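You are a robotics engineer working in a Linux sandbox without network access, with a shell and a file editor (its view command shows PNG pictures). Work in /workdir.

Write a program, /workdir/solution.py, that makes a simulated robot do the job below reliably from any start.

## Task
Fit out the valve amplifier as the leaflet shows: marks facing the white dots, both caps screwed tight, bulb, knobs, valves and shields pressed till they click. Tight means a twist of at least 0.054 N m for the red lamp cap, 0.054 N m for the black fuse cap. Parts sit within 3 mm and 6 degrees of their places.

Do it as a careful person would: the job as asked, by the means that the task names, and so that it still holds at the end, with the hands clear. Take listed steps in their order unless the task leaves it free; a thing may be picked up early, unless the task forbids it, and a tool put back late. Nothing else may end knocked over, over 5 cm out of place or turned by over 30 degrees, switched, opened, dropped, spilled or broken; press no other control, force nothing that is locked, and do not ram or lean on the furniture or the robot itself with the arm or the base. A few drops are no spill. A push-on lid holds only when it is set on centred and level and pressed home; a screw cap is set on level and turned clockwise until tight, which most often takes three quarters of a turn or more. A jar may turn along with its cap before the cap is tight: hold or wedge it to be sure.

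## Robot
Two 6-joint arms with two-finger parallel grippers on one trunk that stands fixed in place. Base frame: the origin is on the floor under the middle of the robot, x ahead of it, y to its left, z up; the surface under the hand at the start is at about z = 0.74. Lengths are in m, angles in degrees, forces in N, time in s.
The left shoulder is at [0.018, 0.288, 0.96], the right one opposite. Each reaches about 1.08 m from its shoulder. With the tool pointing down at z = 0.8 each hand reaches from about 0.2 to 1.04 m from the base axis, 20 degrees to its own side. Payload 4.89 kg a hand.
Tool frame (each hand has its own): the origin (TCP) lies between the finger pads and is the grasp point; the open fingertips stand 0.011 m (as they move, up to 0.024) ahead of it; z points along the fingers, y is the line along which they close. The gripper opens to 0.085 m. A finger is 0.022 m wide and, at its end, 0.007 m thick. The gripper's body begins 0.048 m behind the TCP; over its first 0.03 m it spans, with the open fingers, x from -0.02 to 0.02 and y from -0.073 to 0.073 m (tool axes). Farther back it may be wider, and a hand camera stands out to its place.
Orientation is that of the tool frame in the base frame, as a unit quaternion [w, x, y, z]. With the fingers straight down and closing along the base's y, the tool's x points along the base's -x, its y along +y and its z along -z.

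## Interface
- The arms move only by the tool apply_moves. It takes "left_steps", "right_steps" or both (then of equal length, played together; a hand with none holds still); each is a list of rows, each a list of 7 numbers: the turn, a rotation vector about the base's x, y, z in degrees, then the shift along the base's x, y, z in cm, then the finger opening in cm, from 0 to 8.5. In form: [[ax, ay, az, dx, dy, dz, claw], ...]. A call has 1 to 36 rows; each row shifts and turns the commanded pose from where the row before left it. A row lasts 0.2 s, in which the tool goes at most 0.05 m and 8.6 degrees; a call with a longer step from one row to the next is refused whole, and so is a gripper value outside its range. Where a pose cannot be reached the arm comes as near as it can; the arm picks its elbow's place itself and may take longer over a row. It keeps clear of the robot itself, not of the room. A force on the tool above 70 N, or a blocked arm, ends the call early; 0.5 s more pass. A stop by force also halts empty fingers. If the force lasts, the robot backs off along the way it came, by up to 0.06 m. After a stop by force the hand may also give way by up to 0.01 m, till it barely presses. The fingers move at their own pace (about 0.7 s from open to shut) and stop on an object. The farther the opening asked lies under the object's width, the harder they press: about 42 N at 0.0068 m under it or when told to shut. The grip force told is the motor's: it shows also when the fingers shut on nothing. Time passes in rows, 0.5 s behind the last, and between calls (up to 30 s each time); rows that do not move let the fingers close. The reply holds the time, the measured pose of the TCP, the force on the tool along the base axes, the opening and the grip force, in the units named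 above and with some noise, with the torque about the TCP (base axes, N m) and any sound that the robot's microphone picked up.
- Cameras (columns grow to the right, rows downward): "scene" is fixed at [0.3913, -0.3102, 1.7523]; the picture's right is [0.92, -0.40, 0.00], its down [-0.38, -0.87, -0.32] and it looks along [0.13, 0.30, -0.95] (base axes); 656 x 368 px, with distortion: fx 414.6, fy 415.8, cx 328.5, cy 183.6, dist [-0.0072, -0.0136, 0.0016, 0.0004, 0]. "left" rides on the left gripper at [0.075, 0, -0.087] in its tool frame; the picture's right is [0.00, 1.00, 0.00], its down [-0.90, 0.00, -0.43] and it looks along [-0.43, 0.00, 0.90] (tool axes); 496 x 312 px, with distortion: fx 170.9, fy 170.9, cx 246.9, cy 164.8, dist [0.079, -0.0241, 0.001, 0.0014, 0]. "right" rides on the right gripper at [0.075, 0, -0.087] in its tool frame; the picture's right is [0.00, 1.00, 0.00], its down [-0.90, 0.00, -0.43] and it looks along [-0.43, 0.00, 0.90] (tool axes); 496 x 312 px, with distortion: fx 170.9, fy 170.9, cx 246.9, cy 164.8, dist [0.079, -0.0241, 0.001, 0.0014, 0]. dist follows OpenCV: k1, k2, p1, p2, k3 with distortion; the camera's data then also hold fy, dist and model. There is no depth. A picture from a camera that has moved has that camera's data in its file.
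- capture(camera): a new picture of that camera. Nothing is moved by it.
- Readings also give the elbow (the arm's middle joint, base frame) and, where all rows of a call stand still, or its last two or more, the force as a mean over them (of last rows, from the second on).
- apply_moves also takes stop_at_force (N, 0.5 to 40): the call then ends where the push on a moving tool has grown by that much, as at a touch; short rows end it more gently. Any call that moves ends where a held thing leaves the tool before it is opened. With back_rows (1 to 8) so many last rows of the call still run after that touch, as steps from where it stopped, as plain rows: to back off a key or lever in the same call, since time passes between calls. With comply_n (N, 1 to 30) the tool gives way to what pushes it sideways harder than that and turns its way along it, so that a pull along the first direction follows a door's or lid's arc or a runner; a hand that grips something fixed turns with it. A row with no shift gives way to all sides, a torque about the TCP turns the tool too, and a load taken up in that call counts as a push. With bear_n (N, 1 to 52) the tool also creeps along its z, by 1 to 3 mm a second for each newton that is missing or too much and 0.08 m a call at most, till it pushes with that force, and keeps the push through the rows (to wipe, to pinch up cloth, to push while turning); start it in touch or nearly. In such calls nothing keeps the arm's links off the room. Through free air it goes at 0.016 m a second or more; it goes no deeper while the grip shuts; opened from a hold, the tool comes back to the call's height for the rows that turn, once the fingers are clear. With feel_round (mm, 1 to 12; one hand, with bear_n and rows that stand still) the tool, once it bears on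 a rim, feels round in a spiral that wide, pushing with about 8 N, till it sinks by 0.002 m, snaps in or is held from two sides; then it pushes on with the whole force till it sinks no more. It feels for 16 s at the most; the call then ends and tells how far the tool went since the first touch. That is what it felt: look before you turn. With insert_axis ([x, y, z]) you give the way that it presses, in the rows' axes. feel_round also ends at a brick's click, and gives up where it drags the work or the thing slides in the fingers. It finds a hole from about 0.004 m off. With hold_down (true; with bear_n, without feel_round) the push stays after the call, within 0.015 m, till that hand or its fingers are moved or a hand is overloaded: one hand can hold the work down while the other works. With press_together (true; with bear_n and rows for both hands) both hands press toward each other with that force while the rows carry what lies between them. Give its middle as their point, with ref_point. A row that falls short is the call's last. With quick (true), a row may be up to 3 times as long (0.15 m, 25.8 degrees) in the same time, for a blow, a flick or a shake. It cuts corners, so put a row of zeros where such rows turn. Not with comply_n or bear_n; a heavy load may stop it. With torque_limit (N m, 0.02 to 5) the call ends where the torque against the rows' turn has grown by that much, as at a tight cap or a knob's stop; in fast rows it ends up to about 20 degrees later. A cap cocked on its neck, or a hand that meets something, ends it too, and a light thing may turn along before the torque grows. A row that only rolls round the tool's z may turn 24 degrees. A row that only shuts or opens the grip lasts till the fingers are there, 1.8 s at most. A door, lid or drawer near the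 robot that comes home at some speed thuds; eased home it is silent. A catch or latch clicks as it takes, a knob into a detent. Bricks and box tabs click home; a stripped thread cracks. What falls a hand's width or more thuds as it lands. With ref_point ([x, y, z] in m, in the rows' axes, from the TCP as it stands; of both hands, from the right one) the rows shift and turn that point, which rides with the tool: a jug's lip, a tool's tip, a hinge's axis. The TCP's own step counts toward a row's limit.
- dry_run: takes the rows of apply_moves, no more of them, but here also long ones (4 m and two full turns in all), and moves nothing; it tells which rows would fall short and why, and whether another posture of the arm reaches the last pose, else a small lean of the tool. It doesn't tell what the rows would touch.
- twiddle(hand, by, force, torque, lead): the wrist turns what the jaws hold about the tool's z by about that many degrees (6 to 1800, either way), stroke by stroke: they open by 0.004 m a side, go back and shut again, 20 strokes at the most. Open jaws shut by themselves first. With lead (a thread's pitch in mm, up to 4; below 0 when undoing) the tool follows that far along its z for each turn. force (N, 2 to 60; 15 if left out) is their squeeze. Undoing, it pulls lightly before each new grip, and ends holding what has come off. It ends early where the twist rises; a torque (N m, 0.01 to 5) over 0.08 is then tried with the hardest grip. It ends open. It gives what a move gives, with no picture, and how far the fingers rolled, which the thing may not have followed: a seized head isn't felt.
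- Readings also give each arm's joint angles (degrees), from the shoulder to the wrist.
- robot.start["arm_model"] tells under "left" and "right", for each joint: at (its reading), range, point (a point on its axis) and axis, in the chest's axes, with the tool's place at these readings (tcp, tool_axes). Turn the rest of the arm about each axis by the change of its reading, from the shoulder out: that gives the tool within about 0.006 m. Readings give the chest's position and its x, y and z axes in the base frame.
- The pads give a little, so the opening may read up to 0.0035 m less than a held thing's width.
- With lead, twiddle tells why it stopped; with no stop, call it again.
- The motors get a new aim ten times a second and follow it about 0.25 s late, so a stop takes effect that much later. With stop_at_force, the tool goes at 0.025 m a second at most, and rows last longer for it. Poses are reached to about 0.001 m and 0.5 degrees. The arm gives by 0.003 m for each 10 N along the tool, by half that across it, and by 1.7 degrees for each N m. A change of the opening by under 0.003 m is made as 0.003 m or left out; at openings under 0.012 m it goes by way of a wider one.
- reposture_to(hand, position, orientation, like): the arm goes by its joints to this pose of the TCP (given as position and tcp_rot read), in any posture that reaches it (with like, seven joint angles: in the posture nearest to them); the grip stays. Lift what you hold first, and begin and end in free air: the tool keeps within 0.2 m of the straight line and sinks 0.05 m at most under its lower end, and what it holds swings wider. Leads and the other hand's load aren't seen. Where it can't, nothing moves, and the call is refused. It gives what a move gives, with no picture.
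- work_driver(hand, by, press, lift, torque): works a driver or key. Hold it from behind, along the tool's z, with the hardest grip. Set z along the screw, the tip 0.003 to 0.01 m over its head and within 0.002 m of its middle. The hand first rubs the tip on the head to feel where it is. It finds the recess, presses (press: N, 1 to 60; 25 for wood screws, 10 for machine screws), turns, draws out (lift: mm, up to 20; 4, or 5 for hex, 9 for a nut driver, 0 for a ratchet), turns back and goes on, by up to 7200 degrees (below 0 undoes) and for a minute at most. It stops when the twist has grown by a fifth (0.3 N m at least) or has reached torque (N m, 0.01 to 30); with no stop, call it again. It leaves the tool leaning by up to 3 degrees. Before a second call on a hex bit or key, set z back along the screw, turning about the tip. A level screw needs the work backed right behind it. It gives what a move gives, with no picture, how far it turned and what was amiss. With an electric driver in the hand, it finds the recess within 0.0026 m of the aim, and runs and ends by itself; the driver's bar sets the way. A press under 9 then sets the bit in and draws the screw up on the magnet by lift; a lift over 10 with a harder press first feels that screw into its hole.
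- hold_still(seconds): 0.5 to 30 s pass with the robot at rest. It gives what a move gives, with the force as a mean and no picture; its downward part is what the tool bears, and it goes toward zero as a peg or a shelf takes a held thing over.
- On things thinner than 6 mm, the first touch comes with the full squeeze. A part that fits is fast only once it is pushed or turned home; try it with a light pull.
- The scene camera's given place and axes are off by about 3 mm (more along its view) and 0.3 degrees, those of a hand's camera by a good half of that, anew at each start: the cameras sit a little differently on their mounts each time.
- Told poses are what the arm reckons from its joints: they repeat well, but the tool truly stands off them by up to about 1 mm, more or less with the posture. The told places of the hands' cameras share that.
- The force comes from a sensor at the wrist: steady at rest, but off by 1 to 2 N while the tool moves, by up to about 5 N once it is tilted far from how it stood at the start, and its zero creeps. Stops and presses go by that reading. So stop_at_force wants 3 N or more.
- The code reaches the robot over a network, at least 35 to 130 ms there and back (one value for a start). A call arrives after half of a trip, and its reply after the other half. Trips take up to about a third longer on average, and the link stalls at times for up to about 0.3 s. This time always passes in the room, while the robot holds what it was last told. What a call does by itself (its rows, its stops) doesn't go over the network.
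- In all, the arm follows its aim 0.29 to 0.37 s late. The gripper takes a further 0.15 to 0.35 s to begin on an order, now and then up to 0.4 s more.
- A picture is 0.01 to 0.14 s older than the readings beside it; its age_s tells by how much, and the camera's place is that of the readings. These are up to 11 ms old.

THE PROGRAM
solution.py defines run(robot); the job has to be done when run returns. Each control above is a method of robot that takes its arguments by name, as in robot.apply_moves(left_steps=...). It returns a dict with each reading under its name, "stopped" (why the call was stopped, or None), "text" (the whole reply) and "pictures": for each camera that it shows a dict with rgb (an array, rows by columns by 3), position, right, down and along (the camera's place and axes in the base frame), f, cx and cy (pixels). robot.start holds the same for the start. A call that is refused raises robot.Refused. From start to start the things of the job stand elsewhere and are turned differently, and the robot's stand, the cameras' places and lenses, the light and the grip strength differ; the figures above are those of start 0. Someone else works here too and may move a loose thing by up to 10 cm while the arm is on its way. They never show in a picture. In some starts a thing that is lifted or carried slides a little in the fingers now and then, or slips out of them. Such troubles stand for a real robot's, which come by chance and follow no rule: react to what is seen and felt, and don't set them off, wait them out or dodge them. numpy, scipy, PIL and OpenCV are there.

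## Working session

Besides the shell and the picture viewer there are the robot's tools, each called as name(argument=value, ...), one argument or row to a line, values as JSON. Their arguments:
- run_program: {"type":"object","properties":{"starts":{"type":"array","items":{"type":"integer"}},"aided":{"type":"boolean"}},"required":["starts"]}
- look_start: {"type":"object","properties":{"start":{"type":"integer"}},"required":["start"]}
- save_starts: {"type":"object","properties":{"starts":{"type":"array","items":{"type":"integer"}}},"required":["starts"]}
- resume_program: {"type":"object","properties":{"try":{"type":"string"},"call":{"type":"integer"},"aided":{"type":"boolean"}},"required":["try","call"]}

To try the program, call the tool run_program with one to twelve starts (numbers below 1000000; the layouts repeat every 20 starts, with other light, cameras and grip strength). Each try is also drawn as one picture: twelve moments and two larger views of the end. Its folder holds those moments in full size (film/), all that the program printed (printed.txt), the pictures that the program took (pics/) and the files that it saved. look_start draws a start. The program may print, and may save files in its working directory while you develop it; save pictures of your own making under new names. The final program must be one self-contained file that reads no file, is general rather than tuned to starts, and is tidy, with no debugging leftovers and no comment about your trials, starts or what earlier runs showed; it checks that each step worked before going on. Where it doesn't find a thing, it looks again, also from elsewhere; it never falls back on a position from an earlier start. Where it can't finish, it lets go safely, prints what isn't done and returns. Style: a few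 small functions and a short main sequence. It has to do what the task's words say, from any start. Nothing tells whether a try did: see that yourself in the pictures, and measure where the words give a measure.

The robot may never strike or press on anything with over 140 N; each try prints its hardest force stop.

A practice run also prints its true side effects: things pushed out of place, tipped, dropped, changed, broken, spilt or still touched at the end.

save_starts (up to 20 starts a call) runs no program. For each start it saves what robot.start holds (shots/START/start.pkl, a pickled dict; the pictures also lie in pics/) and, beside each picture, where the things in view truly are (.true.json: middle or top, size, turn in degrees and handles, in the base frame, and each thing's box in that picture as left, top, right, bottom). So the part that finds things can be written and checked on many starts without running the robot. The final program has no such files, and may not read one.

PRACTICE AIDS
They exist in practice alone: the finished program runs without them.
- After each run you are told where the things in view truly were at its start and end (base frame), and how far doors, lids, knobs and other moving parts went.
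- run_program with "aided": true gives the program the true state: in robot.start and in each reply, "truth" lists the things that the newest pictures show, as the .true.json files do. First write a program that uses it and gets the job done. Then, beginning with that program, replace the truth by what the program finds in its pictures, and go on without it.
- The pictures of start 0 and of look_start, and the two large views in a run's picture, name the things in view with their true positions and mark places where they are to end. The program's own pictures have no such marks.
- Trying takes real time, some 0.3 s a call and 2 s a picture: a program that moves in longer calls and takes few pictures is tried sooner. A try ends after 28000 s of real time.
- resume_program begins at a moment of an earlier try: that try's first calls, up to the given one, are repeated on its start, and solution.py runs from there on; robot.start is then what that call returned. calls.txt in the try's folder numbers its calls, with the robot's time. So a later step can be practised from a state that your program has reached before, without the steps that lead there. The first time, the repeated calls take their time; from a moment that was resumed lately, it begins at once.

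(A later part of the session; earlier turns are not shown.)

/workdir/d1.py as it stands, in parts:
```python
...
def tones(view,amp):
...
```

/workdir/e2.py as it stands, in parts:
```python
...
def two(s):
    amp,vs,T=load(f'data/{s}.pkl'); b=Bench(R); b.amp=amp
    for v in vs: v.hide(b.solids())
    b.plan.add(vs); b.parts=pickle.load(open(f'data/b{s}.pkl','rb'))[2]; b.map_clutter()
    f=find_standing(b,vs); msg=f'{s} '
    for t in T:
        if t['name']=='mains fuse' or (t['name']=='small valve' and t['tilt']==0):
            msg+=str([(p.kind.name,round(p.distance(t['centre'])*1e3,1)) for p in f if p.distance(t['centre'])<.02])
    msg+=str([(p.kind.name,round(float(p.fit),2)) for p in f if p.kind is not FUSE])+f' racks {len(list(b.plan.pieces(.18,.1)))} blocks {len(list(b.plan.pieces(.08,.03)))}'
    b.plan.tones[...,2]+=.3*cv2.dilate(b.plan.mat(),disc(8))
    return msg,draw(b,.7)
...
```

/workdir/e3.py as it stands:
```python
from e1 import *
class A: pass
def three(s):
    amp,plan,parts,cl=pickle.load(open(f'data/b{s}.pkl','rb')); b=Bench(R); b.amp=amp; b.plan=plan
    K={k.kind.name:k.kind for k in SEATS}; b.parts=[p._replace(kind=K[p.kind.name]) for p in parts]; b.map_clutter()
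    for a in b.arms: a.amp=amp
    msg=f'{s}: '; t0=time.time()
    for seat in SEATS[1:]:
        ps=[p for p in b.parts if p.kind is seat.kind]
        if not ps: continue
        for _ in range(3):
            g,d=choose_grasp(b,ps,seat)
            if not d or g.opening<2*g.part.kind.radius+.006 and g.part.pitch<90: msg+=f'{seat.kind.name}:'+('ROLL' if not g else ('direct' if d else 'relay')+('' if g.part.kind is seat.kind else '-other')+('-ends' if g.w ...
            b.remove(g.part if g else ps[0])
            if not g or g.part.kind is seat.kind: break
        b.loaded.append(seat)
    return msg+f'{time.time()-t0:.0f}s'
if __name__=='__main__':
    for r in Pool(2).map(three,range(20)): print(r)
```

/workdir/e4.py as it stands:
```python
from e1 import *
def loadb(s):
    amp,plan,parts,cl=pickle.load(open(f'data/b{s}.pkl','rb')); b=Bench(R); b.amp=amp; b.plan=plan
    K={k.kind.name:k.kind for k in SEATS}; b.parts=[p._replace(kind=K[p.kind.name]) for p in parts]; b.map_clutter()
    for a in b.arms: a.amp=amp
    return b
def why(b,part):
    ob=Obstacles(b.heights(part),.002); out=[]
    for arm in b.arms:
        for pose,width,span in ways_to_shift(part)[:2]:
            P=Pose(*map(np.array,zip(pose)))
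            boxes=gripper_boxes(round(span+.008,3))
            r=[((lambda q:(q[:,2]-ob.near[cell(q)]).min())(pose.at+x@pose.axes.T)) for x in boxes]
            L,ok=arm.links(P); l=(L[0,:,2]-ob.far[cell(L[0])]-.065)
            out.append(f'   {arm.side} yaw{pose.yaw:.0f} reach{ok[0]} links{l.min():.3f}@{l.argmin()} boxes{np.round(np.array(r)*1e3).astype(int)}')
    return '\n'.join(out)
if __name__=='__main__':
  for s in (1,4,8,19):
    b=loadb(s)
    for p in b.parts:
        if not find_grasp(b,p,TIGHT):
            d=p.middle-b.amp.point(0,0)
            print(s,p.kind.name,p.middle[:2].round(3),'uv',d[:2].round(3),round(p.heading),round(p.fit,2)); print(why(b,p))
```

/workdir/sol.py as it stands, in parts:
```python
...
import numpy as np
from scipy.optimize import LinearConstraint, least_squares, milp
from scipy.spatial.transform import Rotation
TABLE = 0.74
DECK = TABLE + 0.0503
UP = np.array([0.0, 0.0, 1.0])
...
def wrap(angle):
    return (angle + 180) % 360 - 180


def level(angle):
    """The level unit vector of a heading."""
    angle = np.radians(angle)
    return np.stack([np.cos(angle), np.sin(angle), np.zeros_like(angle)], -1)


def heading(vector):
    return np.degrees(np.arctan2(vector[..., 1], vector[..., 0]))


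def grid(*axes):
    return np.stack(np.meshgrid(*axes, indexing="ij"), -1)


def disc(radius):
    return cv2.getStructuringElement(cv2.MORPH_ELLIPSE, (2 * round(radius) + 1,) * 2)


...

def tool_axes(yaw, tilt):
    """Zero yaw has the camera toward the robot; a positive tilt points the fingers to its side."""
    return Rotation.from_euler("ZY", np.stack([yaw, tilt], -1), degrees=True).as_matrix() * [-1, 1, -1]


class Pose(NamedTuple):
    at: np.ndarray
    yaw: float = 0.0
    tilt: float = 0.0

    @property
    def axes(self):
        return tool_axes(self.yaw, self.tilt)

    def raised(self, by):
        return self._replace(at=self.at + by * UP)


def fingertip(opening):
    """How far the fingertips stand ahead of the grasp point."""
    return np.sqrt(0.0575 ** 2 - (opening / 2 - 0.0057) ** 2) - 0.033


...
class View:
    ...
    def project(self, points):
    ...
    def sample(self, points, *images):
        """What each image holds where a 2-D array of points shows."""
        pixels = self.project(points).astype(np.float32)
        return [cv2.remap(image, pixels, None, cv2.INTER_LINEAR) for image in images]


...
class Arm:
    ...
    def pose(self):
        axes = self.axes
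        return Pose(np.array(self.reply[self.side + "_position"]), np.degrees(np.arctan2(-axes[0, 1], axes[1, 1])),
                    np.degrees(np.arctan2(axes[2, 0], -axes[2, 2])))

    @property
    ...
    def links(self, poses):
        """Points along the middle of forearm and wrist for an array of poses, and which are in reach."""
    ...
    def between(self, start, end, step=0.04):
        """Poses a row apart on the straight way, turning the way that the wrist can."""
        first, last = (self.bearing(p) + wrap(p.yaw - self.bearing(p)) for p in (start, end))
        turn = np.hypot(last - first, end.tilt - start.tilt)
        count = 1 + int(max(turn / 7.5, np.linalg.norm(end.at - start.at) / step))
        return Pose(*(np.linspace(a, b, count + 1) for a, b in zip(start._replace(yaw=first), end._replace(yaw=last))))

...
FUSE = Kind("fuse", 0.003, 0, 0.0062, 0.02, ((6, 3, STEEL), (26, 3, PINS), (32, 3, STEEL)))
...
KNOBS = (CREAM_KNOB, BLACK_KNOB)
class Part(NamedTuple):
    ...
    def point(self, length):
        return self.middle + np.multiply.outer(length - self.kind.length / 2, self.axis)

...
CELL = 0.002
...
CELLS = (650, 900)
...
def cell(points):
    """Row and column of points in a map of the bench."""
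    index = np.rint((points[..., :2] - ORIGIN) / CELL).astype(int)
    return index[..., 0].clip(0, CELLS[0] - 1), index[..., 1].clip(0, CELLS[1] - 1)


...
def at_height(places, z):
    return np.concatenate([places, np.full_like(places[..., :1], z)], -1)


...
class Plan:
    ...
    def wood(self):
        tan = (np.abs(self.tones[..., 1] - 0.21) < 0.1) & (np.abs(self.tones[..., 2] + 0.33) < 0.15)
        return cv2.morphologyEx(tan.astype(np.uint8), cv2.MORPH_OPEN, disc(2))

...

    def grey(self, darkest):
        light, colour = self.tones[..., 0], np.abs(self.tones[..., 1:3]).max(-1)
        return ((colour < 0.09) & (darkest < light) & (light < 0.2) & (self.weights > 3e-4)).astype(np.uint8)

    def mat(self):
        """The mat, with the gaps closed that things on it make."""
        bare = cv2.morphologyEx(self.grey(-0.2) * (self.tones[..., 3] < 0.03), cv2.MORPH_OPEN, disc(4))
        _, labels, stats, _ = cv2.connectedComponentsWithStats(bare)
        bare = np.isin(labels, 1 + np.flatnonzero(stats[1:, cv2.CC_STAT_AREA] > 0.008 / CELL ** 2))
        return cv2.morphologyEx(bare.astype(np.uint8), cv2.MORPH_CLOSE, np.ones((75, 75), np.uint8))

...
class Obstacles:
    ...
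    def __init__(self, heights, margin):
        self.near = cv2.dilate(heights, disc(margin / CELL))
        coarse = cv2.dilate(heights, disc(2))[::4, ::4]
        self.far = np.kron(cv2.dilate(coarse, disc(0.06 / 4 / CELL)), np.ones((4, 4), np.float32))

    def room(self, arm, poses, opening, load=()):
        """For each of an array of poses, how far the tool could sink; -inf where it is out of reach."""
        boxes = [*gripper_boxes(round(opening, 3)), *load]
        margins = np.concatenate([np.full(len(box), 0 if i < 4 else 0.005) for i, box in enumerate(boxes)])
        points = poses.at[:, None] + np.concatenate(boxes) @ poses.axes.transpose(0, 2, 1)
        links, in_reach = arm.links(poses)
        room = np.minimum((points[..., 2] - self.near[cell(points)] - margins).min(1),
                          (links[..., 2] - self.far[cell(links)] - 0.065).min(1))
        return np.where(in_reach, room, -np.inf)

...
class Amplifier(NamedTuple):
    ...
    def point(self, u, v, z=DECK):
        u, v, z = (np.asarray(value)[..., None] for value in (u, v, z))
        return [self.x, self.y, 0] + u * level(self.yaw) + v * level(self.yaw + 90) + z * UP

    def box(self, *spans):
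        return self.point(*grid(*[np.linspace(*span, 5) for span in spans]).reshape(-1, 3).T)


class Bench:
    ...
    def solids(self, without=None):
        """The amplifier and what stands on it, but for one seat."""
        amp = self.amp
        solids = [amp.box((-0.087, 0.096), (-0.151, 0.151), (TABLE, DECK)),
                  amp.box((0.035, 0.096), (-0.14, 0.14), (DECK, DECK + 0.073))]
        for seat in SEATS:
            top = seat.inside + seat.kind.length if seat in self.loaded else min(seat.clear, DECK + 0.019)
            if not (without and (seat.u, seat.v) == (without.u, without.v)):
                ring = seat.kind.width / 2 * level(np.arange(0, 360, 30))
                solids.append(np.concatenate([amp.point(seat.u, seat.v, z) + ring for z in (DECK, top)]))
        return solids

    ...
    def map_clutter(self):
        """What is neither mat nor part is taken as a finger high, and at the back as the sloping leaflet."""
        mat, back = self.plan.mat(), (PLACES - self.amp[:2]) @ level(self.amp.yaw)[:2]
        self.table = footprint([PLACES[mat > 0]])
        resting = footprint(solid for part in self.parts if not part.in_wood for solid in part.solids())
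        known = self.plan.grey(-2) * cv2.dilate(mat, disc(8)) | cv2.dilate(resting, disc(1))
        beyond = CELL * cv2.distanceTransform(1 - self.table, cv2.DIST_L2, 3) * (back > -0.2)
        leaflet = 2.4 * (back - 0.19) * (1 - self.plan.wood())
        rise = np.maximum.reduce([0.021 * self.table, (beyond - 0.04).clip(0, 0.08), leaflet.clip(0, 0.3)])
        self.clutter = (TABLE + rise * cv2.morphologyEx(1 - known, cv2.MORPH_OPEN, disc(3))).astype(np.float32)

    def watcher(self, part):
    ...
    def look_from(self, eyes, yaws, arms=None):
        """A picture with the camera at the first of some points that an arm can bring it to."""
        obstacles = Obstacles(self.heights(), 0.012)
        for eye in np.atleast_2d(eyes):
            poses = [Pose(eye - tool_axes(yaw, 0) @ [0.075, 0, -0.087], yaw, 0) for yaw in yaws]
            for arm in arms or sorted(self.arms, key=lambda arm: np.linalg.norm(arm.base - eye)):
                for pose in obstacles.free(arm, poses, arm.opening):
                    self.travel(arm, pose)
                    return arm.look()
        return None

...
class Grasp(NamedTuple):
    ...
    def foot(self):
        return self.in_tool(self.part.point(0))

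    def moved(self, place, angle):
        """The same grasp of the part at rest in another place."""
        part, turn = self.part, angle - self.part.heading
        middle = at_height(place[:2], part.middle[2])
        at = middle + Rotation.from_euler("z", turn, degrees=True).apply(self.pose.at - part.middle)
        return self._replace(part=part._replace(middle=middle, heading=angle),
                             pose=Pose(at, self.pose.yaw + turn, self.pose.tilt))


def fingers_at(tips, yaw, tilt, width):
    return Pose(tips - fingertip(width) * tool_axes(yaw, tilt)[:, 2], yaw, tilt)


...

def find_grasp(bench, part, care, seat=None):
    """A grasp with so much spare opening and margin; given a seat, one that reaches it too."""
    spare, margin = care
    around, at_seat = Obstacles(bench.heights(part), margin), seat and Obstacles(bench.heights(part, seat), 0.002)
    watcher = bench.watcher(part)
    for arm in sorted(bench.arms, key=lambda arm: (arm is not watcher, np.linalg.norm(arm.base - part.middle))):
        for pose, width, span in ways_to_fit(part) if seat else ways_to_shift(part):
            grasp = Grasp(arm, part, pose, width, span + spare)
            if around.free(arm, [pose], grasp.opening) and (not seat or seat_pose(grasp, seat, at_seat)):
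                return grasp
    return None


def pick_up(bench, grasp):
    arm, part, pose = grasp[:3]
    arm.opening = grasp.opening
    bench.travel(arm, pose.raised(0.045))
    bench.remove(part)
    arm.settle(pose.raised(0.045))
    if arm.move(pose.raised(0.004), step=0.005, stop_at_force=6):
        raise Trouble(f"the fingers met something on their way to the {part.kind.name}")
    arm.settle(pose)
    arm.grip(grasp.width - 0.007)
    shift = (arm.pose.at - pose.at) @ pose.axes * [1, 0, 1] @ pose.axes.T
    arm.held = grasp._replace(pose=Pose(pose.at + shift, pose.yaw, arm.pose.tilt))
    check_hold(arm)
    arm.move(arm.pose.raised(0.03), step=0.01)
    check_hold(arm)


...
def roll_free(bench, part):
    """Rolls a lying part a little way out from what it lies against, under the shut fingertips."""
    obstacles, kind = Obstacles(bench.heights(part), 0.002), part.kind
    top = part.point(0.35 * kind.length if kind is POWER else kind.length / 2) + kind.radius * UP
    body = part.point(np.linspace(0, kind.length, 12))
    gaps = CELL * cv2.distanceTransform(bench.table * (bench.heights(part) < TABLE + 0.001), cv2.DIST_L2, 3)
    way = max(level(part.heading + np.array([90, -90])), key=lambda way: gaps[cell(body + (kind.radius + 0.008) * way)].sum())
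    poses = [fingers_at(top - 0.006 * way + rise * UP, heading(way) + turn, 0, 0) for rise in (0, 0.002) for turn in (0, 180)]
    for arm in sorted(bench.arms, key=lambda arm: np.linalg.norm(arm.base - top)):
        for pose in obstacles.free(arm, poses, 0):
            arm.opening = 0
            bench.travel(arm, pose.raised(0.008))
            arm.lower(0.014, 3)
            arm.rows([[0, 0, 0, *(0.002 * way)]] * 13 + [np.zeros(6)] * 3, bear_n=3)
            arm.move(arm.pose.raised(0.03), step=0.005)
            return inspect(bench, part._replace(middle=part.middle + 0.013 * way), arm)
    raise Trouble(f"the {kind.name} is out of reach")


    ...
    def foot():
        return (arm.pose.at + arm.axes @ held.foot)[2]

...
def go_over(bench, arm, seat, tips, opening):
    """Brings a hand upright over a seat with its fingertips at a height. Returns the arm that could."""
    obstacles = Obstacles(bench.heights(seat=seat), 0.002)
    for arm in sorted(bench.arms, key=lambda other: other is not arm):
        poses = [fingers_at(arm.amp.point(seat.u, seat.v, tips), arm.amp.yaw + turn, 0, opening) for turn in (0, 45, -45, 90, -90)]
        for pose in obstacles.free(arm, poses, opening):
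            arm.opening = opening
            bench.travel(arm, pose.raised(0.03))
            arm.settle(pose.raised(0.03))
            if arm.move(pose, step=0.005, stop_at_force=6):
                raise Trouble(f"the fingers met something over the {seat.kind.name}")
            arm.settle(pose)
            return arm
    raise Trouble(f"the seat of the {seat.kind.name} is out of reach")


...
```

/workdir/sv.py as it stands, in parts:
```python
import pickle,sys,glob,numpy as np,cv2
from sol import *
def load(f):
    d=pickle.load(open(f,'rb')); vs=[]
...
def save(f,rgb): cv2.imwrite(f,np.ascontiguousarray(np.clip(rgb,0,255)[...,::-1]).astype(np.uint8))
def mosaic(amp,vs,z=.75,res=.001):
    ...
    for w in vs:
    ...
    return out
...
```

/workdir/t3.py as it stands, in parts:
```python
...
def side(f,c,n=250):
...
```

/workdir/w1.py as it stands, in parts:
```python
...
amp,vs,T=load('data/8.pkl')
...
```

View /workdir/v/a.png

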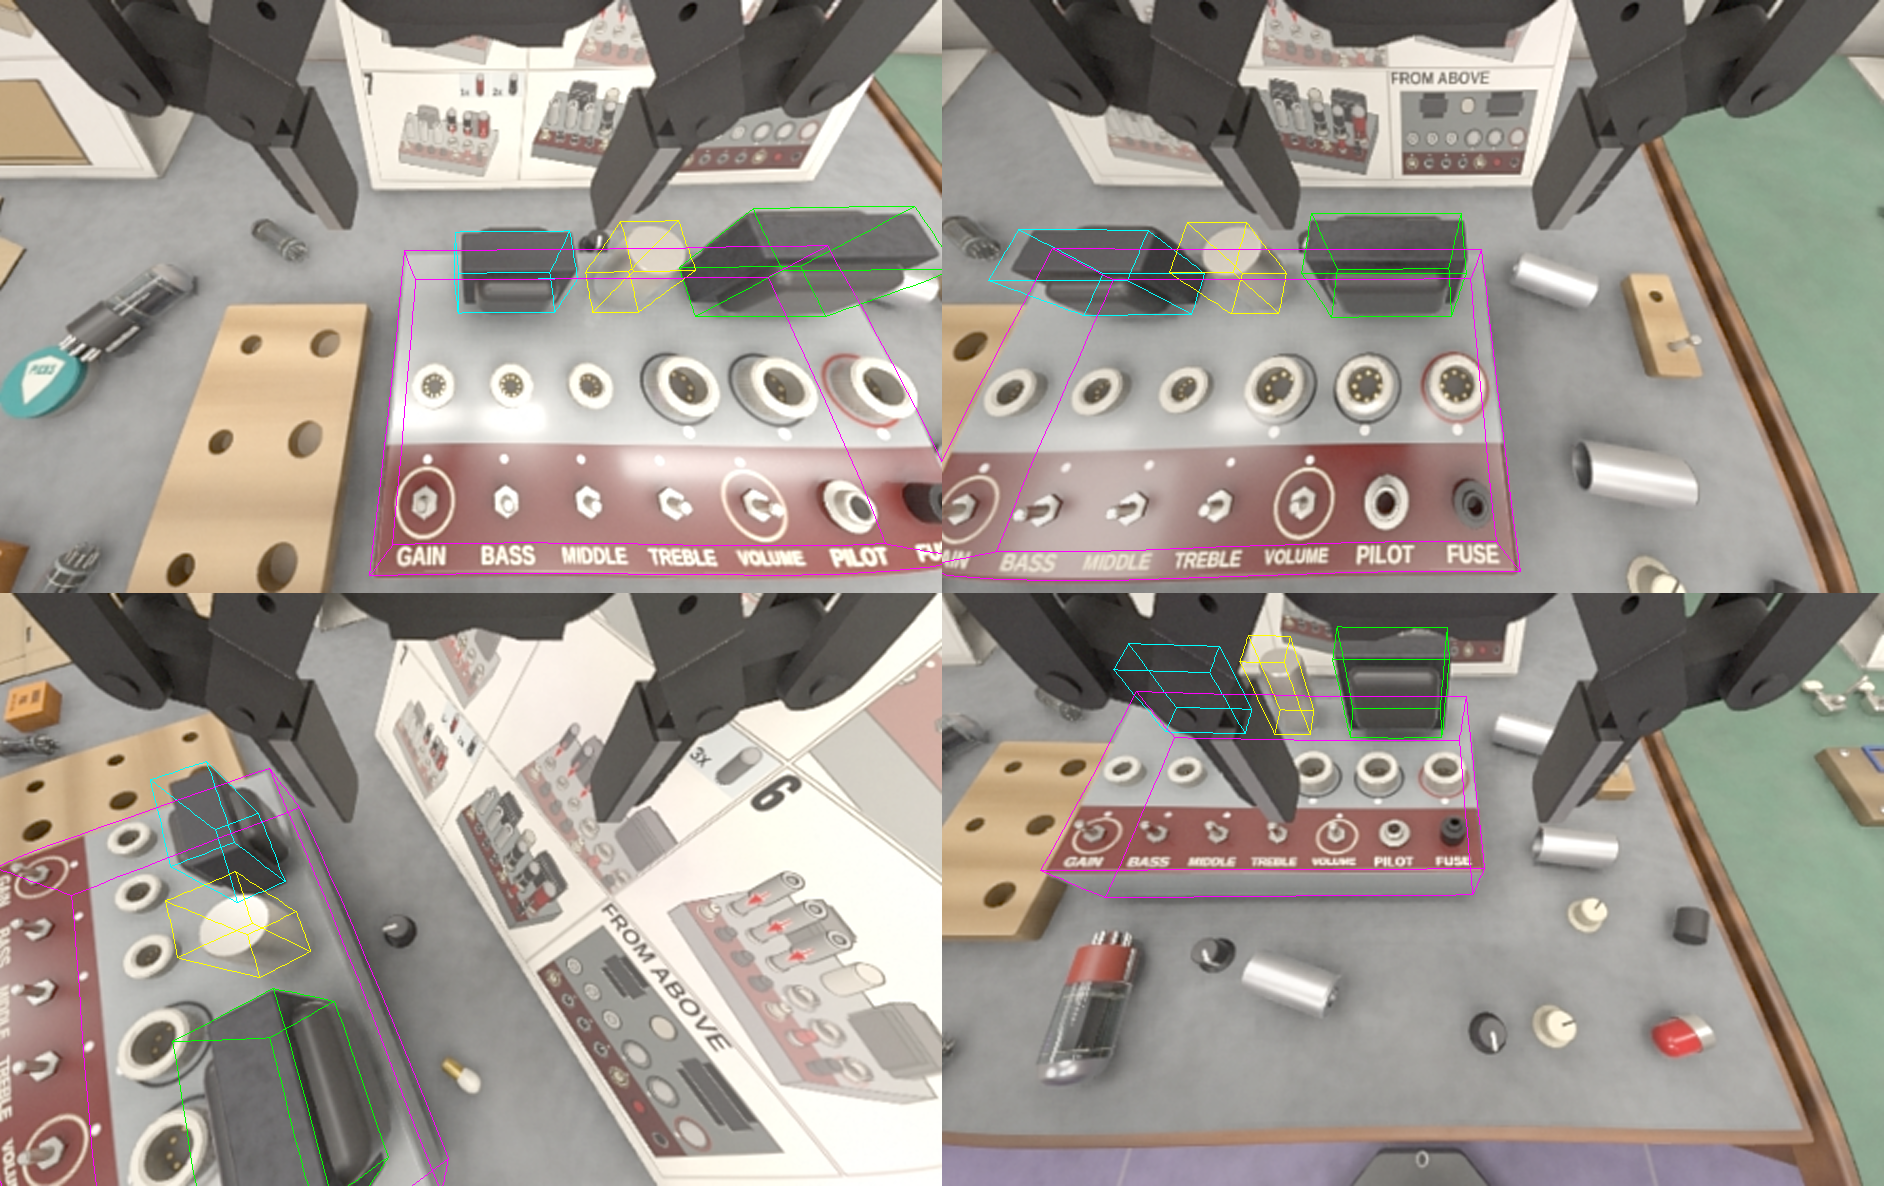

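```bash
cd /workdir && cat > w2.py <<'E'
from w1 import *
off={4:(0,0),7:(942,0),8:(0,593),6:(942,593)}
def tri(name,**o):
    obs=[(vs[int(k[1:])],np.array([(941-(x-off[int(k[1:])][0])+.5)/1.9-.5,(592-(y-off[int(k[1:])][1])+.5)/1.9-.5])) for k,(x,y) in o.items()]
    r=least_squares(lambda p:np.concatenate([v.project(amp.point(*p))-q for v,q in obs]),[.06,0,.8],x_scale=.01)
    print(name,(r.x-[0,0,DECK]).round(4),r.fun.round(1))
tri('big BL',v4=(752,216),v7=(1318,222),v8=(270,1022))
tri('big FL',v4=(760,256),v7=(1312,260),v8=(204,1048))
tri('big BR',v4=(915,214),v7=(1460,222))
tri('big FR',v4=(938,252),v7=(1465,260))
tri('small BL',v4=(462,232),v7=(1036,234))
tri('small FL',v4=(458,268),v7=(1010,268),v8=(160,786))
tri('small FR',v4=(562,268),v7=(1122,268))
tri('can',v4=(655,247),v7=(1233,249),v8=(233,926))
tri('leaf L',v4=(373,189),v7=(1094,184))
tri('leaf R',v4=(811,176),v7=(1535,184),v8=(690,1186))
tri('leaf x',v7=(1388,68),v8=(612,882))
tri('leaf x2',v4=(520,70),v8=(470,762))
E
python3 w2.py; python3 - <<'E'
import sys; sys.path.insert(0,'/workdir')
from e4 import *
ims=[]
for s in range(20):
    b=loadb(s); print(s,np.round(b.amp,2),[(p.kind.name,*np.round((p.middle-b.amp.point(0,0))[:2]*1e3).astype(int).tolist(),int(p.heading)) for p in b.parts if (p.middle-b.amp.point(0,0))[0]>.09 and abs((p.middle-b.amp.point(0,0))[1])<.26])
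E
```

```text
big BL [ 0.073 -0.051  0.06 ] [-4.5 -3.1 -3.  -2.  -0.7  6.5]
big FL [ 0.0496 -0.048   0.0591] [-5.9 -3.2 -0.6 -2.6 -2.1  5.9]
big BR [ 0.0734 -0.1245  0.0636] [-0.  -0.4  0.   0.4]
big FR [ 0.0518 -0.1258  0.0618] [-0.  -0.9  0.   0.9]
small BL [0.0761 0.106  0.0476] [-0.  -1.2 -0.   1.1]
small FL [0.0509 0.1053 0.0508] [-2.6 -1.1  1.6 -1.2 -2.3  1.8]
small FR [0.0524 0.0515 0.05  ] [ 0.   0.2 -0.  -0.2]
can [ 0.0637 -0.001   0.0505] [-0.8 -0.6  0.2 -0.3 -0.4  0.8]
leaf L [ 0.1889  0.1955 -0.0435] [-0.   0.1  0.  -0.1]
leaf R [ 0.2089 -0.2318 -0.0541] [ 3.2  1.2 -2.8  2.7  1.9 -1.5]
leaf x [ 0.2493 -0.075   0.0321] [ 3.1  0.2 -1.  -1.8]
leaf x2 [0.2296 0.0551 0.035 ] [-3.4 -5.5 -1.6  5.7]
0 [0.65 0.01 0.  ] [('fuse cap', 94, -238, 5), ('small valve', 146, 203, 339), ('small valve', 146, 127, 31)]
1 [ 0.6  -0.09  0.08] [('bulb', 132, -27, 143), ('black knob', 164, 158, 351), ('small valve', 141, 85, 355), ('power valve', 156, -66, 61)]
2 [ 0.6  -0.08  0.05] [('cream knob', 136, -75, 351), ('shield', 103, -171, 105), ('shield', 204, 89, 83)]
3 [ 0.65 -0.04 -0.07] [('bulb', 135, -139, 95), ('shield', 150, 29, 49), ('rectifier', 99, 216, 71), ('power valve', 154, 164, 277)]
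4 [ 0.69 -0.04  0.03] [('lamp cap', 151, -72, 345), ('black knob', 153, 103, 351), ('shield', 134, -11, 171)]
5 [ 0.59 -0.09  0.05] [('fuse cap', 139, -195, 37), ('cream knob', 148, 127, 351), ('small valve', 153, 36, 39), ('small valve', 270, -159, 271)]
6 [0.65 0.06 0.02] [('lamp cap', 150, -60, 251), ('black knob', 146, -146, 351), ('black knob', 134, 22, 351)]
7 [ 0.6   0.11 -0.06] [('cream knob', 148, -171, 351), ('small valve', 127, 201, 169), ('small valve', 145, 50, 309), ('small valve', 108, 249, 261)]
8 [0.65 0.11 0.09] [('bulb', 122, -117, 299), ('black knob', 125, -12, 351)]
9 [ 0.6  -0.04  0.01] [('bulb', 154, -234, 23), ('fuse cap', 134, -72, 43), ('black knob', 145, 33, 351), ('small valve', 139, 155, 167), ('shield', 143, -146, 93), ('power valve', 132, 247, 87), ('power valve', 148, 92, 191)]
10 [ 0.7  -0.09 -0.05] [('fuse cap', 160, -160, 91), ('cream knob', 146, -5, 351), ('black knob', 136, -63, 351), ('rectifier', 141, 196, 109)]
11 [ 0.65  0.01 -0.04] [('lamp cap', 138, -3, 319), ('small valve', 111, 184, 195), ('small valve', 152, 111, 353), ('shield', 169, -123, 87)]
12 [ 0.6   0.06 -0.09] [('fuse cap', 250, -69, 91), ('small valve', 131, 157, 25), ('power valve', 114, 245, 125)]
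13 [ 0.7   0.06 -0.11] [('bulb', 140, -114, 291), ('cream knob', 140, 2, 351), ('black knob', 125, 128, 351)]
14 [0.65 0.01 0.12] [('fuse cap', 203, -257, 7), ('small valve', 102, 259, 39), ('shield', 137, 16, 91), ('rectifier', 128, 175, 317)]
15 [ 0.6   0.11 -0.07] [('rectifier', 120, 200, 211)]
16 [ 0.59 -0.09 -0.02] [('shield', 151, -23, 123), ('rectifier', 130, 51, 263)]
17 [ 0.59  0.06 -0.09] [('fuse cap', 261, -145, 91), ('cream knob', 140, -118, 351), ('small valve', 125, 65, 89), ('small valve', 170, 257, 325), ('power valve', 356, 57, 261)]
18 [0.6  0.11 0.07] [('shield', 202, -250, 359), ('shield', 142, -192, 77), ('power valve', 167, 220, 97)]
19 [ 0.65 -0.04  0.  ] [('lamp cap', 211, -235, 101), ('black knob', 140, 79, 351), ('small valve', 120, 230, 15), ('power valve', 141, 167, 15)]
```

```bash
cd /workdir && cat > w3.py <<'E'
from sv import *
ims=[]
for s in range(20):
    amp,vs,T=load(f'data/{s}.pkl')
    m=mosaic(amp,vs,z=.74,res=.002)[:110,75:475].copy()
    for u in (.2,): cv2.line(m,(0,int((.3-u)/.002)),(400,int((.3-u)/.002)),(255,0,0),1)
    for v in (-.2,0,.2): cv2.line(m,(int((.4-v)/.002),0),(int((.4-v)/.002),110),(0,255,0),1)
    cv2.putText(m,str(s),(5,100),0,.8,(255,255,0),2); ims.append(m)
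save('v/a.png',np.vstack([np.hstack(ims[i:i+4]) for i in range(0,20,4)]))
E
python3 w3.py
```

```text
(no output)
```

View /workdir/v/a.png

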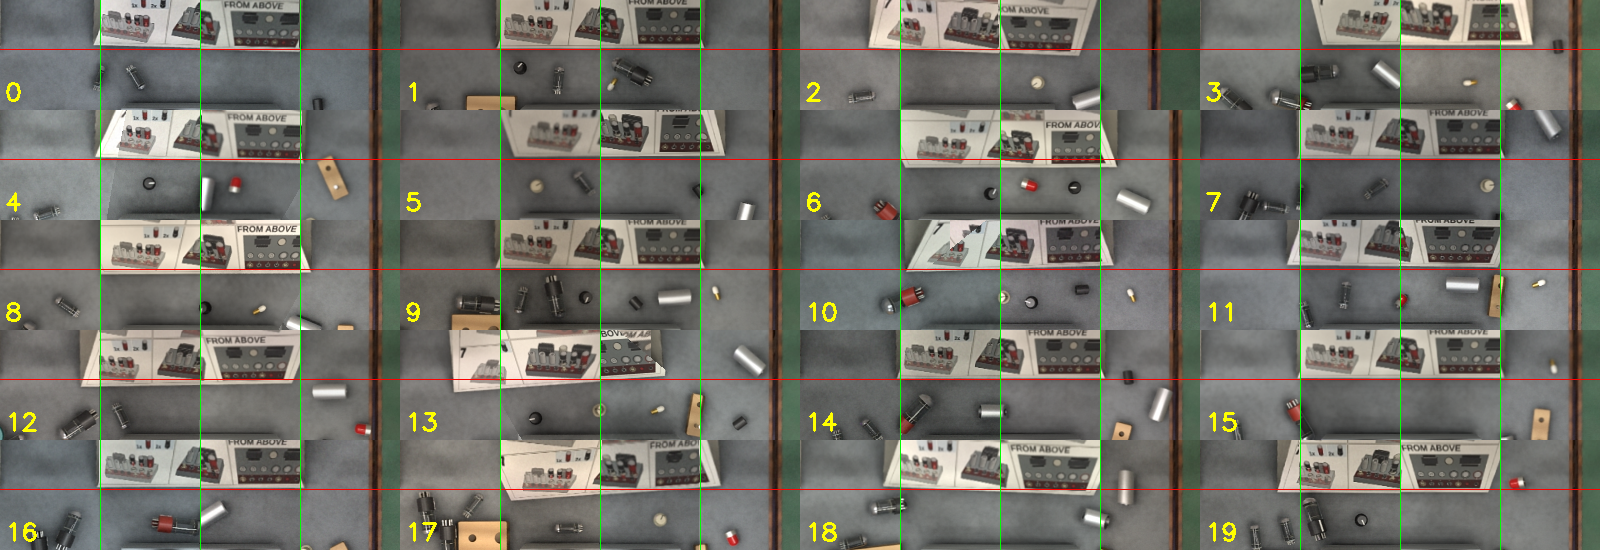

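```bash
cd /workdir && cat > w3.py <<'E'
from sv import *
ims=[]
for s in (0,3,4,7,8,13,15,18):
    amp,vs,T=load(f'data/{s}.pkl')
    u=np.arange(.55,.1,-.002); v=np.arange(.7,-.7,-.002); P=amp.point(u[:,None],v,.74)
    out=np.zeros(P.shape,np.float32); best=np.full(P.shape[:2],9.)
    for w in vs:
        rgb,free=w.sample(P,w.rgb,w.free); d=np.linalg.norm((P-w.at)[...,:2],axis=-1)+(free<.99)*9
        m=d<best; out[m]=rgb[m]; best[m]=d[m]
    m=out
    for u in (.2,.3,.4,.5): cv2.line(m,(0,int((.55-u)/.002)),(700,int((.55-u)/.002)),(255,0,0),1)
    cv2.putText(m,f'{s} {amp.x:.2f}',(5,200),0,.8,(255,255,0),2); ims.append(m)
save('v/a.png',np.vstack([np.hstack(ims[i:i+2]) for i in range(0,8,2)]))
E
python3 w3.py
```

```text
(no output)
```

View /workdir/v/a.png

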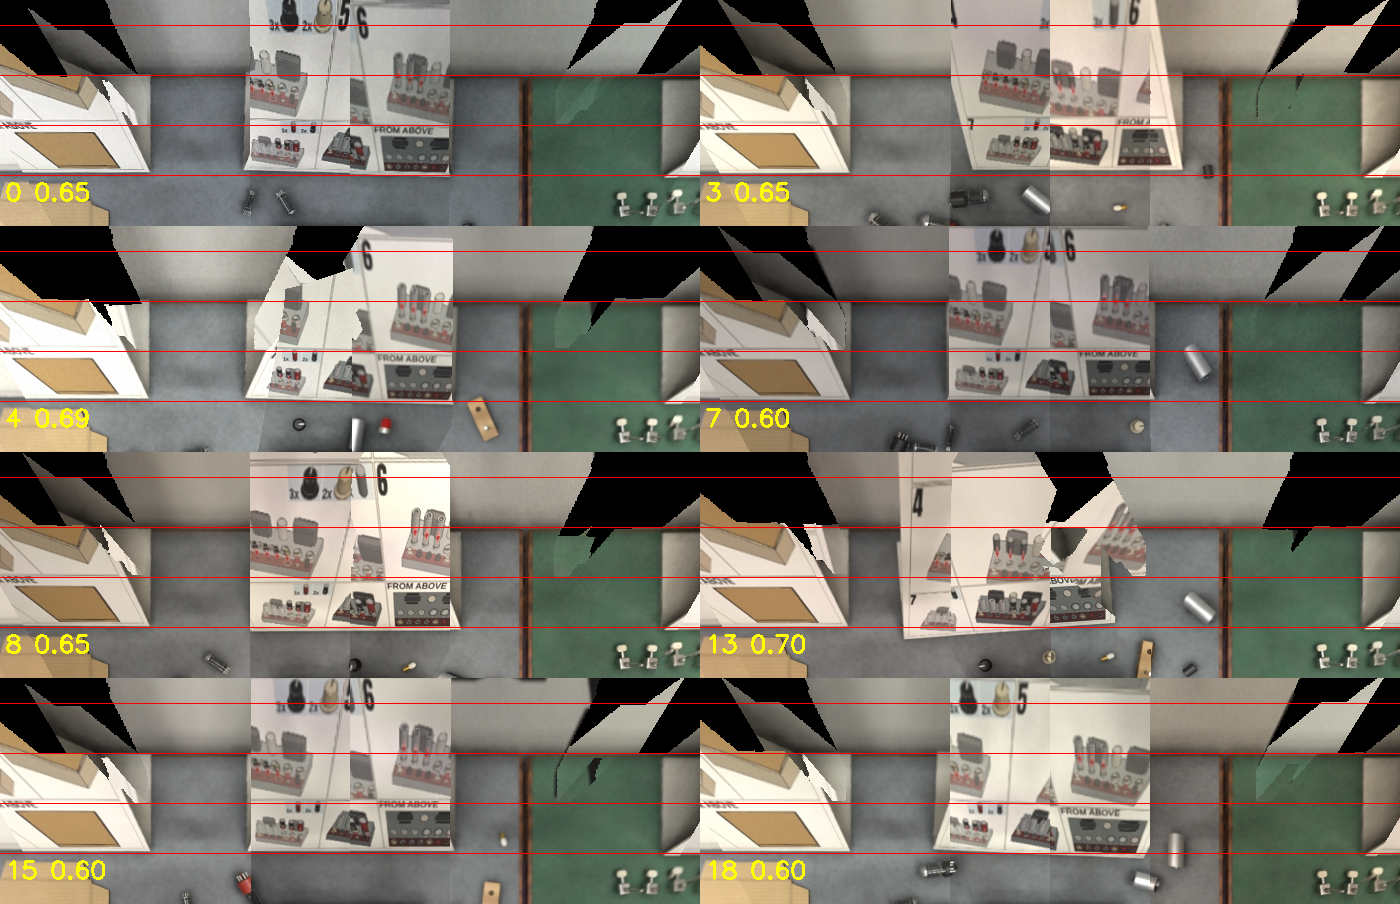

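```bash
cd /workdir
python3 - <<'E'
import re
def sub(f,a,b,n=1):
    s=open(f).read(); assert a in s,(f,a); open(f,'w').write(s.replace(a,b) if n==0 else s.replace(a,b,n))
f='src/1_base.py'
sub(f,'''def tool_axes(yaw, tilt):
    """Zero yaw has the camera toward the robot; a positive tilt points the fingers to its side."""
    return Rotation.from_euler("ZY", np.stack([yaw, tilt], -1), degrees=True).as_matrix() * [-1, 1, -1]


class Pose(NamedTuple):
    at: np.ndarray
    yaw: float = 0.0
    tilt: float = 0.0

    @property
    def axes(self):
        return tool_axes(self.yaw, self.tilt)
''','''class Pose(NamedTuple):
    """Zero yaw has the camera toward the robot. Tilt points the fingers to its side, lean lifts one finger."""
    at: np.ndarray
    yaw: float = 0.0
    tilt: float = 0.0
    lean: float = 0.0

    @property
    def axes(self):
        angles = np.stack([self.yaw, self.lean, self.tilt], -1)
        return Rotation.from_euler("ZXY", angles, degrees=True).as_matrix() * [-1, 1, -1]

    def carrying(self, point):
        """The pose that has a point of the tool where this one has its grasp point."""
        return self._replace(at=self.at - self.axes @ point)
''')
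sub(f,'''        axes = self.axes
        return Pose(np.array(self.reply[self.side + "_position"]), np.degrees(np.arctan2(-axes[0, 1], axes[1, 1])),
                    np.degrees(np.arctan2(axes[2, 0], -axes[2, 2])))
''','''        yaw, lean, tilt = Rotation.from_matrix(self.axes * [-1, 1, -1]).as_euler("ZXY", degrees=True)
        return Pose(np.array(self.reply[self.side + "_position"]), yaw, tilt, lean)
''')
sub(f,"turn = np.hypot(last - first, end.tilt - start.tilt)","turn = np.hypot(last - first, end.tilt - start.tilt) + abs(end.lean - start.lean)")
sub(f,"from scipy.optimize","from scipy.ndimage import grey_dilation\nfrom scipy.optimize")
f='src/3_bench.py'
sub(f,'''        coarse = cv2.dilate(heights, disc(2))[::4, ::4]
        self.far = np.kron(cv2.dilate(coarse, disc(0.06 / 4 / CELL)), np.ones((4, 4), np.float32))
''','''        ball = 0.065 ** 2 - ((4 * CELL * grid(*[np.arange(-8, 9)] * 2)) ** 2).sum(-1)
        coarse = cv2.dilate(heights, disc(2))[2::4, 2::4]
        coarse = grey_dilation(coarse, footprint=ball > 0, structure=np.sqrt(ball.clip(0)))
        self.far = cv2.resize(coarse, CELLS[::-1])
''')
sub(f,"(links[..., 2] - self.far[cell(links)] - 0.065).min(1))","(links[..., 2] - self.far[cell(links)]).min(1))")
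sub(f,'''        solids = [amp.box((-0.087, 0.096), (-0.151, 0.151), (TABLE, DECK)),
                  amp.box((0.035, 0.096), (-0.14, 0.14), (DECK, DECK + 0.073))]
''','''        solids = [amp.box((-0.087, 0.095), (-0.151, 0.151), (TABLE, DECK)),
                  amp.box((0.037, 0.088), (-0.128, -0.046), (DECK, DECK + 0.064)),
                  amp.box((0.04, 0.088), (-0.016, 0.109), (DECK, DECK + 0.053))]
''')
sub(f,'''        """What is neither mat nor part is taken as a finger high, and at the back as the sloping leaflet."""''',
'''        """What is neither mat nor part is taken as a finger high. Behind stand the sloping leaflet and the wall."""''')
sub(f,'''        leaflet = 2.4 * (back - 0.19) * (1 - self.plan.wood())
        rise = np.maximum.reduce([0.021 * self.table, (beyond - 0.04).clip(0, 0.08), leaflet.clip(0, 0.3)])
        self.clutter = (TABLE + rise * cv2.morphologyEx(1 - known, cv2.MORPH_OPEN, disc(3))).astype(np.float32)
''','''        rise = np.maximum(0.021 * self.table, (beyond - 0.04).clip(0, 0.08))
        rise *= cv2.morphologyEx(1 - known, cv2.MORPH_OPEN, disc(3))
        leaflet = np.maximum.accumulate(self.plan.paper() * (back > 0.15) * (1 - resting))
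        leaflet = cv2.dilate((2 * CELL * leaflet.cumsum(0)).clip(0, 0.36), disc(2))
        self.clutter = (TABLE + np.maximum.reduce([rise, leaflet, back > 0.39])).astype(np.float32)
''')
sub(f,'''    def grey(self, darkest):''','''    def paper(self):
        white = (self.tones[..., 0] > 0.25) & (np.abs(self.tones[..., 1:3]).max(-1) < 0.2)
        return cv2.morphologyEx(white.astype(np.uint8), cv2.MORPH_OPEN, np.ones((1, 35), np.uint8))

    def grey(self, darkest):''')
sub(f,"poses = [Pose(eye - tool_axes(yaw, 0) @ [0.075, 0, -0.087], yaw, 0) for yaw in yaws]","poses = [Pose(eye, yaw).carrying([0.075, 0, -0.087]) for yaw in yaws]")
f='src/5_hands.py'
sub(f,'''                             pose=Pose(at, self.pose.yaw + turn, self.pose.tilt))''','''                             pose=self.pose._replace(at=at, yaw=self.pose.yaw + turn))''')
s=open(f).read()
a=s.index('def fingers_at'); b=s.index('def find_grasp')
s=s[:a]+'''def fingers_at(tips, width, *angles):
    return Pose(tips, *angles).carrying([0, 0, fingertip(width)])


def across(part, length, yaw, tilt, lean=0):
    """Fingers on both sides of a lying part, with their lowest corner just over the mat."""
    kind, aim = part.kind, Pose(part.point(length), yaw, tilt, lean)
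    corner = 0.001 + np.abs(aim.axes[2, :2]) @ [0.011, kind.radius + 0.014]
    down = aim._replace(tilt=0).axes[:, 2]
    return fingers_at(aim.at + (TABLE + corner - aim.at[2]) / down[2] * down, kind.width, *aim[1:])


def ways_to_fit(part):
    """Poses, widths and spans of the grasps in which a part can be stood on its foot."""
    kind = part.kind
    if part.pitch == 90:
        tips = part.point(kind.hold if kind in KNOBS or kind is FUSE else kind.length - 0.024)
        yaws = sorted(wrap(part.heading + 22.5 + np.arange(0, 360, 45)), key=abs)
        return [(fingers_at(tips + abs(tilt) / 10000 * UP, kind.width, yaw, tilt), kind.width, kind.width + 0.001)
                for tilt in (0, 12, -12, 22) for yaw in yaws]
    shifts = [0, -0.004, 0.004] if kind.length > 0.05 else [0]
    return [(across(part, kind.hold + shift, part.heading, tilt), kind.width, 2 * kind.radius)
            for shift in shifts for tilt in (45, 52, 38)]


def ways_to_shift(part):
    """Poses, widths and spans of the grasps in which a part can be put down elsewhere."""
    kind = part.kind
    if part.pitch == 90:
        return [] if part.in_wood else ways_to_fit(part)
    shifts = kind.length * np.array([0, 0.12, -0.12, 0.24, -0.24] if kind.length > 0.05 else [0])
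    leans = [0, 8, -8] + [15, -15] * (kind.radius > 0.009) + [22, -22] * (kind.radius > 0.014)
    ways = [(across(part, kind.length / 2 + shift, part.heading + turn, tilt, lean), kind.width, 2 * kind.radius)
            for lean in leans for tilt in (0, 12, 25, -25) for shift in shifts for turn in (0, 180)]
    if kind.length < 0.06:
        ways += [(fingers_at(at_height(part.middle[:2], TABLE + 0.002 + tilt / 5000) + aside * level(part.heading + 90),
                             kind.length, part.heading + turn, tilt), kind.length, kind.length)
                 for tilt in (0, 12) for aside in (0, 0.005, -0.005) for turn in (90, -90)]
    return ways


def seat_pose(grasp, seat, obstacles):
    """The pose that has a grasped part at home in its seat, or None."""
    amp, part = grasp.arm.amp, grasp.part
    tilt = grasp.pose.tilt + part.pitch - 90
    turns = [grasp.pose.yaw - part.heading] if part.kind in KNOBS else [0, 15, -15, 30, -30, 50, -50]
    poses = [Pose(amp.point(seat.u, seat.v, seat.home), amp.yaw + turn, tilt).carrying(grasp.foot) for turn in turns]
    return next(iter(obstacles.free(grasp.arm, poses, grasp.width + 0.008)), None)


'''+s[b:]
open(f,'w').write(s)
sub(f,"arm.held = grasp._replace(pose=Pose(pose.at + shift, pose.yaw, arm.pose.tilt))","arm.held = grasp._replace(pose=pose._replace(at=pose.at + shift, tilt=arm.pose.tilt))")
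sub(f,"fingers_at(top - 0.006 * way + rise * UP, heading(way) + turn, 0, 0)","fingers_at(top - 0.006 * way + rise * UP, 0, heading(way) + turn)")
sub('src/6_job.py',"fingers_at(arm.amp.point(seat.u, seat.v, tips), arm.amp.yaw + turn, 0, opening)","fingers_at(arm.amp.point(seat.u, seat.v, tips), opening, arm.amp.yaw + turn)")
E
./mk.sh; grep -n tool_axes sol.py; time python3 e1.py
```

```text
0 22s n=17 weakest small valve 0.79
1 20s n=17 weakest black knob 0.75
2 21s n=17 MISSED shield weakest small valve 0.68
3 22s n=16 MISSED small valve weakest black knob 0.75
4 20s n=17 weakest power valve 0.76
5 20s n=17 weakest power valve 0.62
6 22s n=17 weakest power valve 0.66
7 23s n=17 MISSED shield weakest cream knob 0.72
8 23s n=17 weakest cream knob 0.71
9 21s n=17 weakest power valve 0.70
10 22s n=17 weakest small valve 0.73
11 23s n=17 weakest power valve 0.72
12 23s n=17 weakest black knob 0.73
13 23s n=17 weakest power valve 0.70
14 23s n=17 MISSED small valve weakest small valve 0.70
15 23s n=17 weakest black knob 0.75
16 23s n=17 weakest cream knob 0.76
17 23s n=17 weakest power valve 0.65
18 23s n=17 weakest small valve 0.76
19 23s n=17 weakest black knob 0.66
small valve [0.38 0.07 0.82] [1.17 1.63 0.04] 0.68
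shield [0.3  0.91 0.89] [1.78 1.96 0.04] 0.79
power valve [0.64 0.12 0.77] [1.93 2.48 0.06] 0.62
rectifier [1.04 0.33 0.88] [2.79 1.99 0.02] 0.83
cream knob [-0.69  0.36  0.83] [1.25 1.32 0.06] 0.71
black knob [-0.8  -0.17  0.85] [1.32 1.73 0.06] 0.66
bulb [-0.5  -0.23  0.92] [1.32 1.51 0.02] 0.85
lamp cap [-0.1   0.02  0.94] [1.08 1.05 0.01] 0.93
fuse cap [ 1.   -1.25  0.85] [1.21 1.23 0.02] 0.84
real	4m4.490s
user	7m4.702s
sys	0m4.996s
```

```bash
cd /workdir && sed -i "s/+f'{(g.opening-2\*g.part.kind.radius)\*1e3:.0f}')/+f'{(g.opening-(g.width if g.width==g.part.kind.length else 2*g.part.kind.radius))*1e3:.0f}'+(f'L{g.pose.lean}' if g.pose.lean else ''))/" e3.py && time python3 e3.py | sed 's/[a-z]* *[a-z]*:relay14 //g'
```

```text
0:power valve:relay14L15 2s
1: bulb:relay14L-8 small valve:relay-ends14 shield:relay14L8power valve:relay8L-8 2s
2: small valve:relay-ends8 small valve:relay5L8shield:relay5L-22 3s
3: bulb:relay-ends14 1s
4: lamp cap:relay14L8rectifier:relay14L22 power valve:relay14L15 power valve:relay14L15 2s
5: small valve:relay-ends14 small valve:relay-ends14rectifier:relay14L22 2s
6:lamp cap:ROLL power valve:relay14L15 2s
7:fuse cap:relay14L8 small valve:relay14L15 2s
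8: bulb:ROLL 2s
9:lamp cap:relay14L15 power valve:relay14L22 2s
10:fuse cap:relay14L8 small valve:relay-ends14 small valve:relay-ends14 shield:relay14L22 power valve:relay14L22 2s
11: lamp cap:relay14L-8 shield:relay14L8power valve:relay14L22 2s
12: fuse cap:relay14L15 lamp cap:relay-ends14 small valve:relay14L152s
13: power valve:relay14L22 1s
14: shield:relay-ends141s
15: small valve:relay8L15 small valve:relay-ends82s
16:shield:relay8L8 rectifier:relay5L22 2s
17: bulb:relay-ends14 small valve:relay-ends14 small valve:relay14L15 power valve:relay14L22 2s
18: small valve:relay-other8L15 small valve:relay-ends142s
19: 1s
real	0m21.379s
user	0m41.036s
sys	0m0.338s
```

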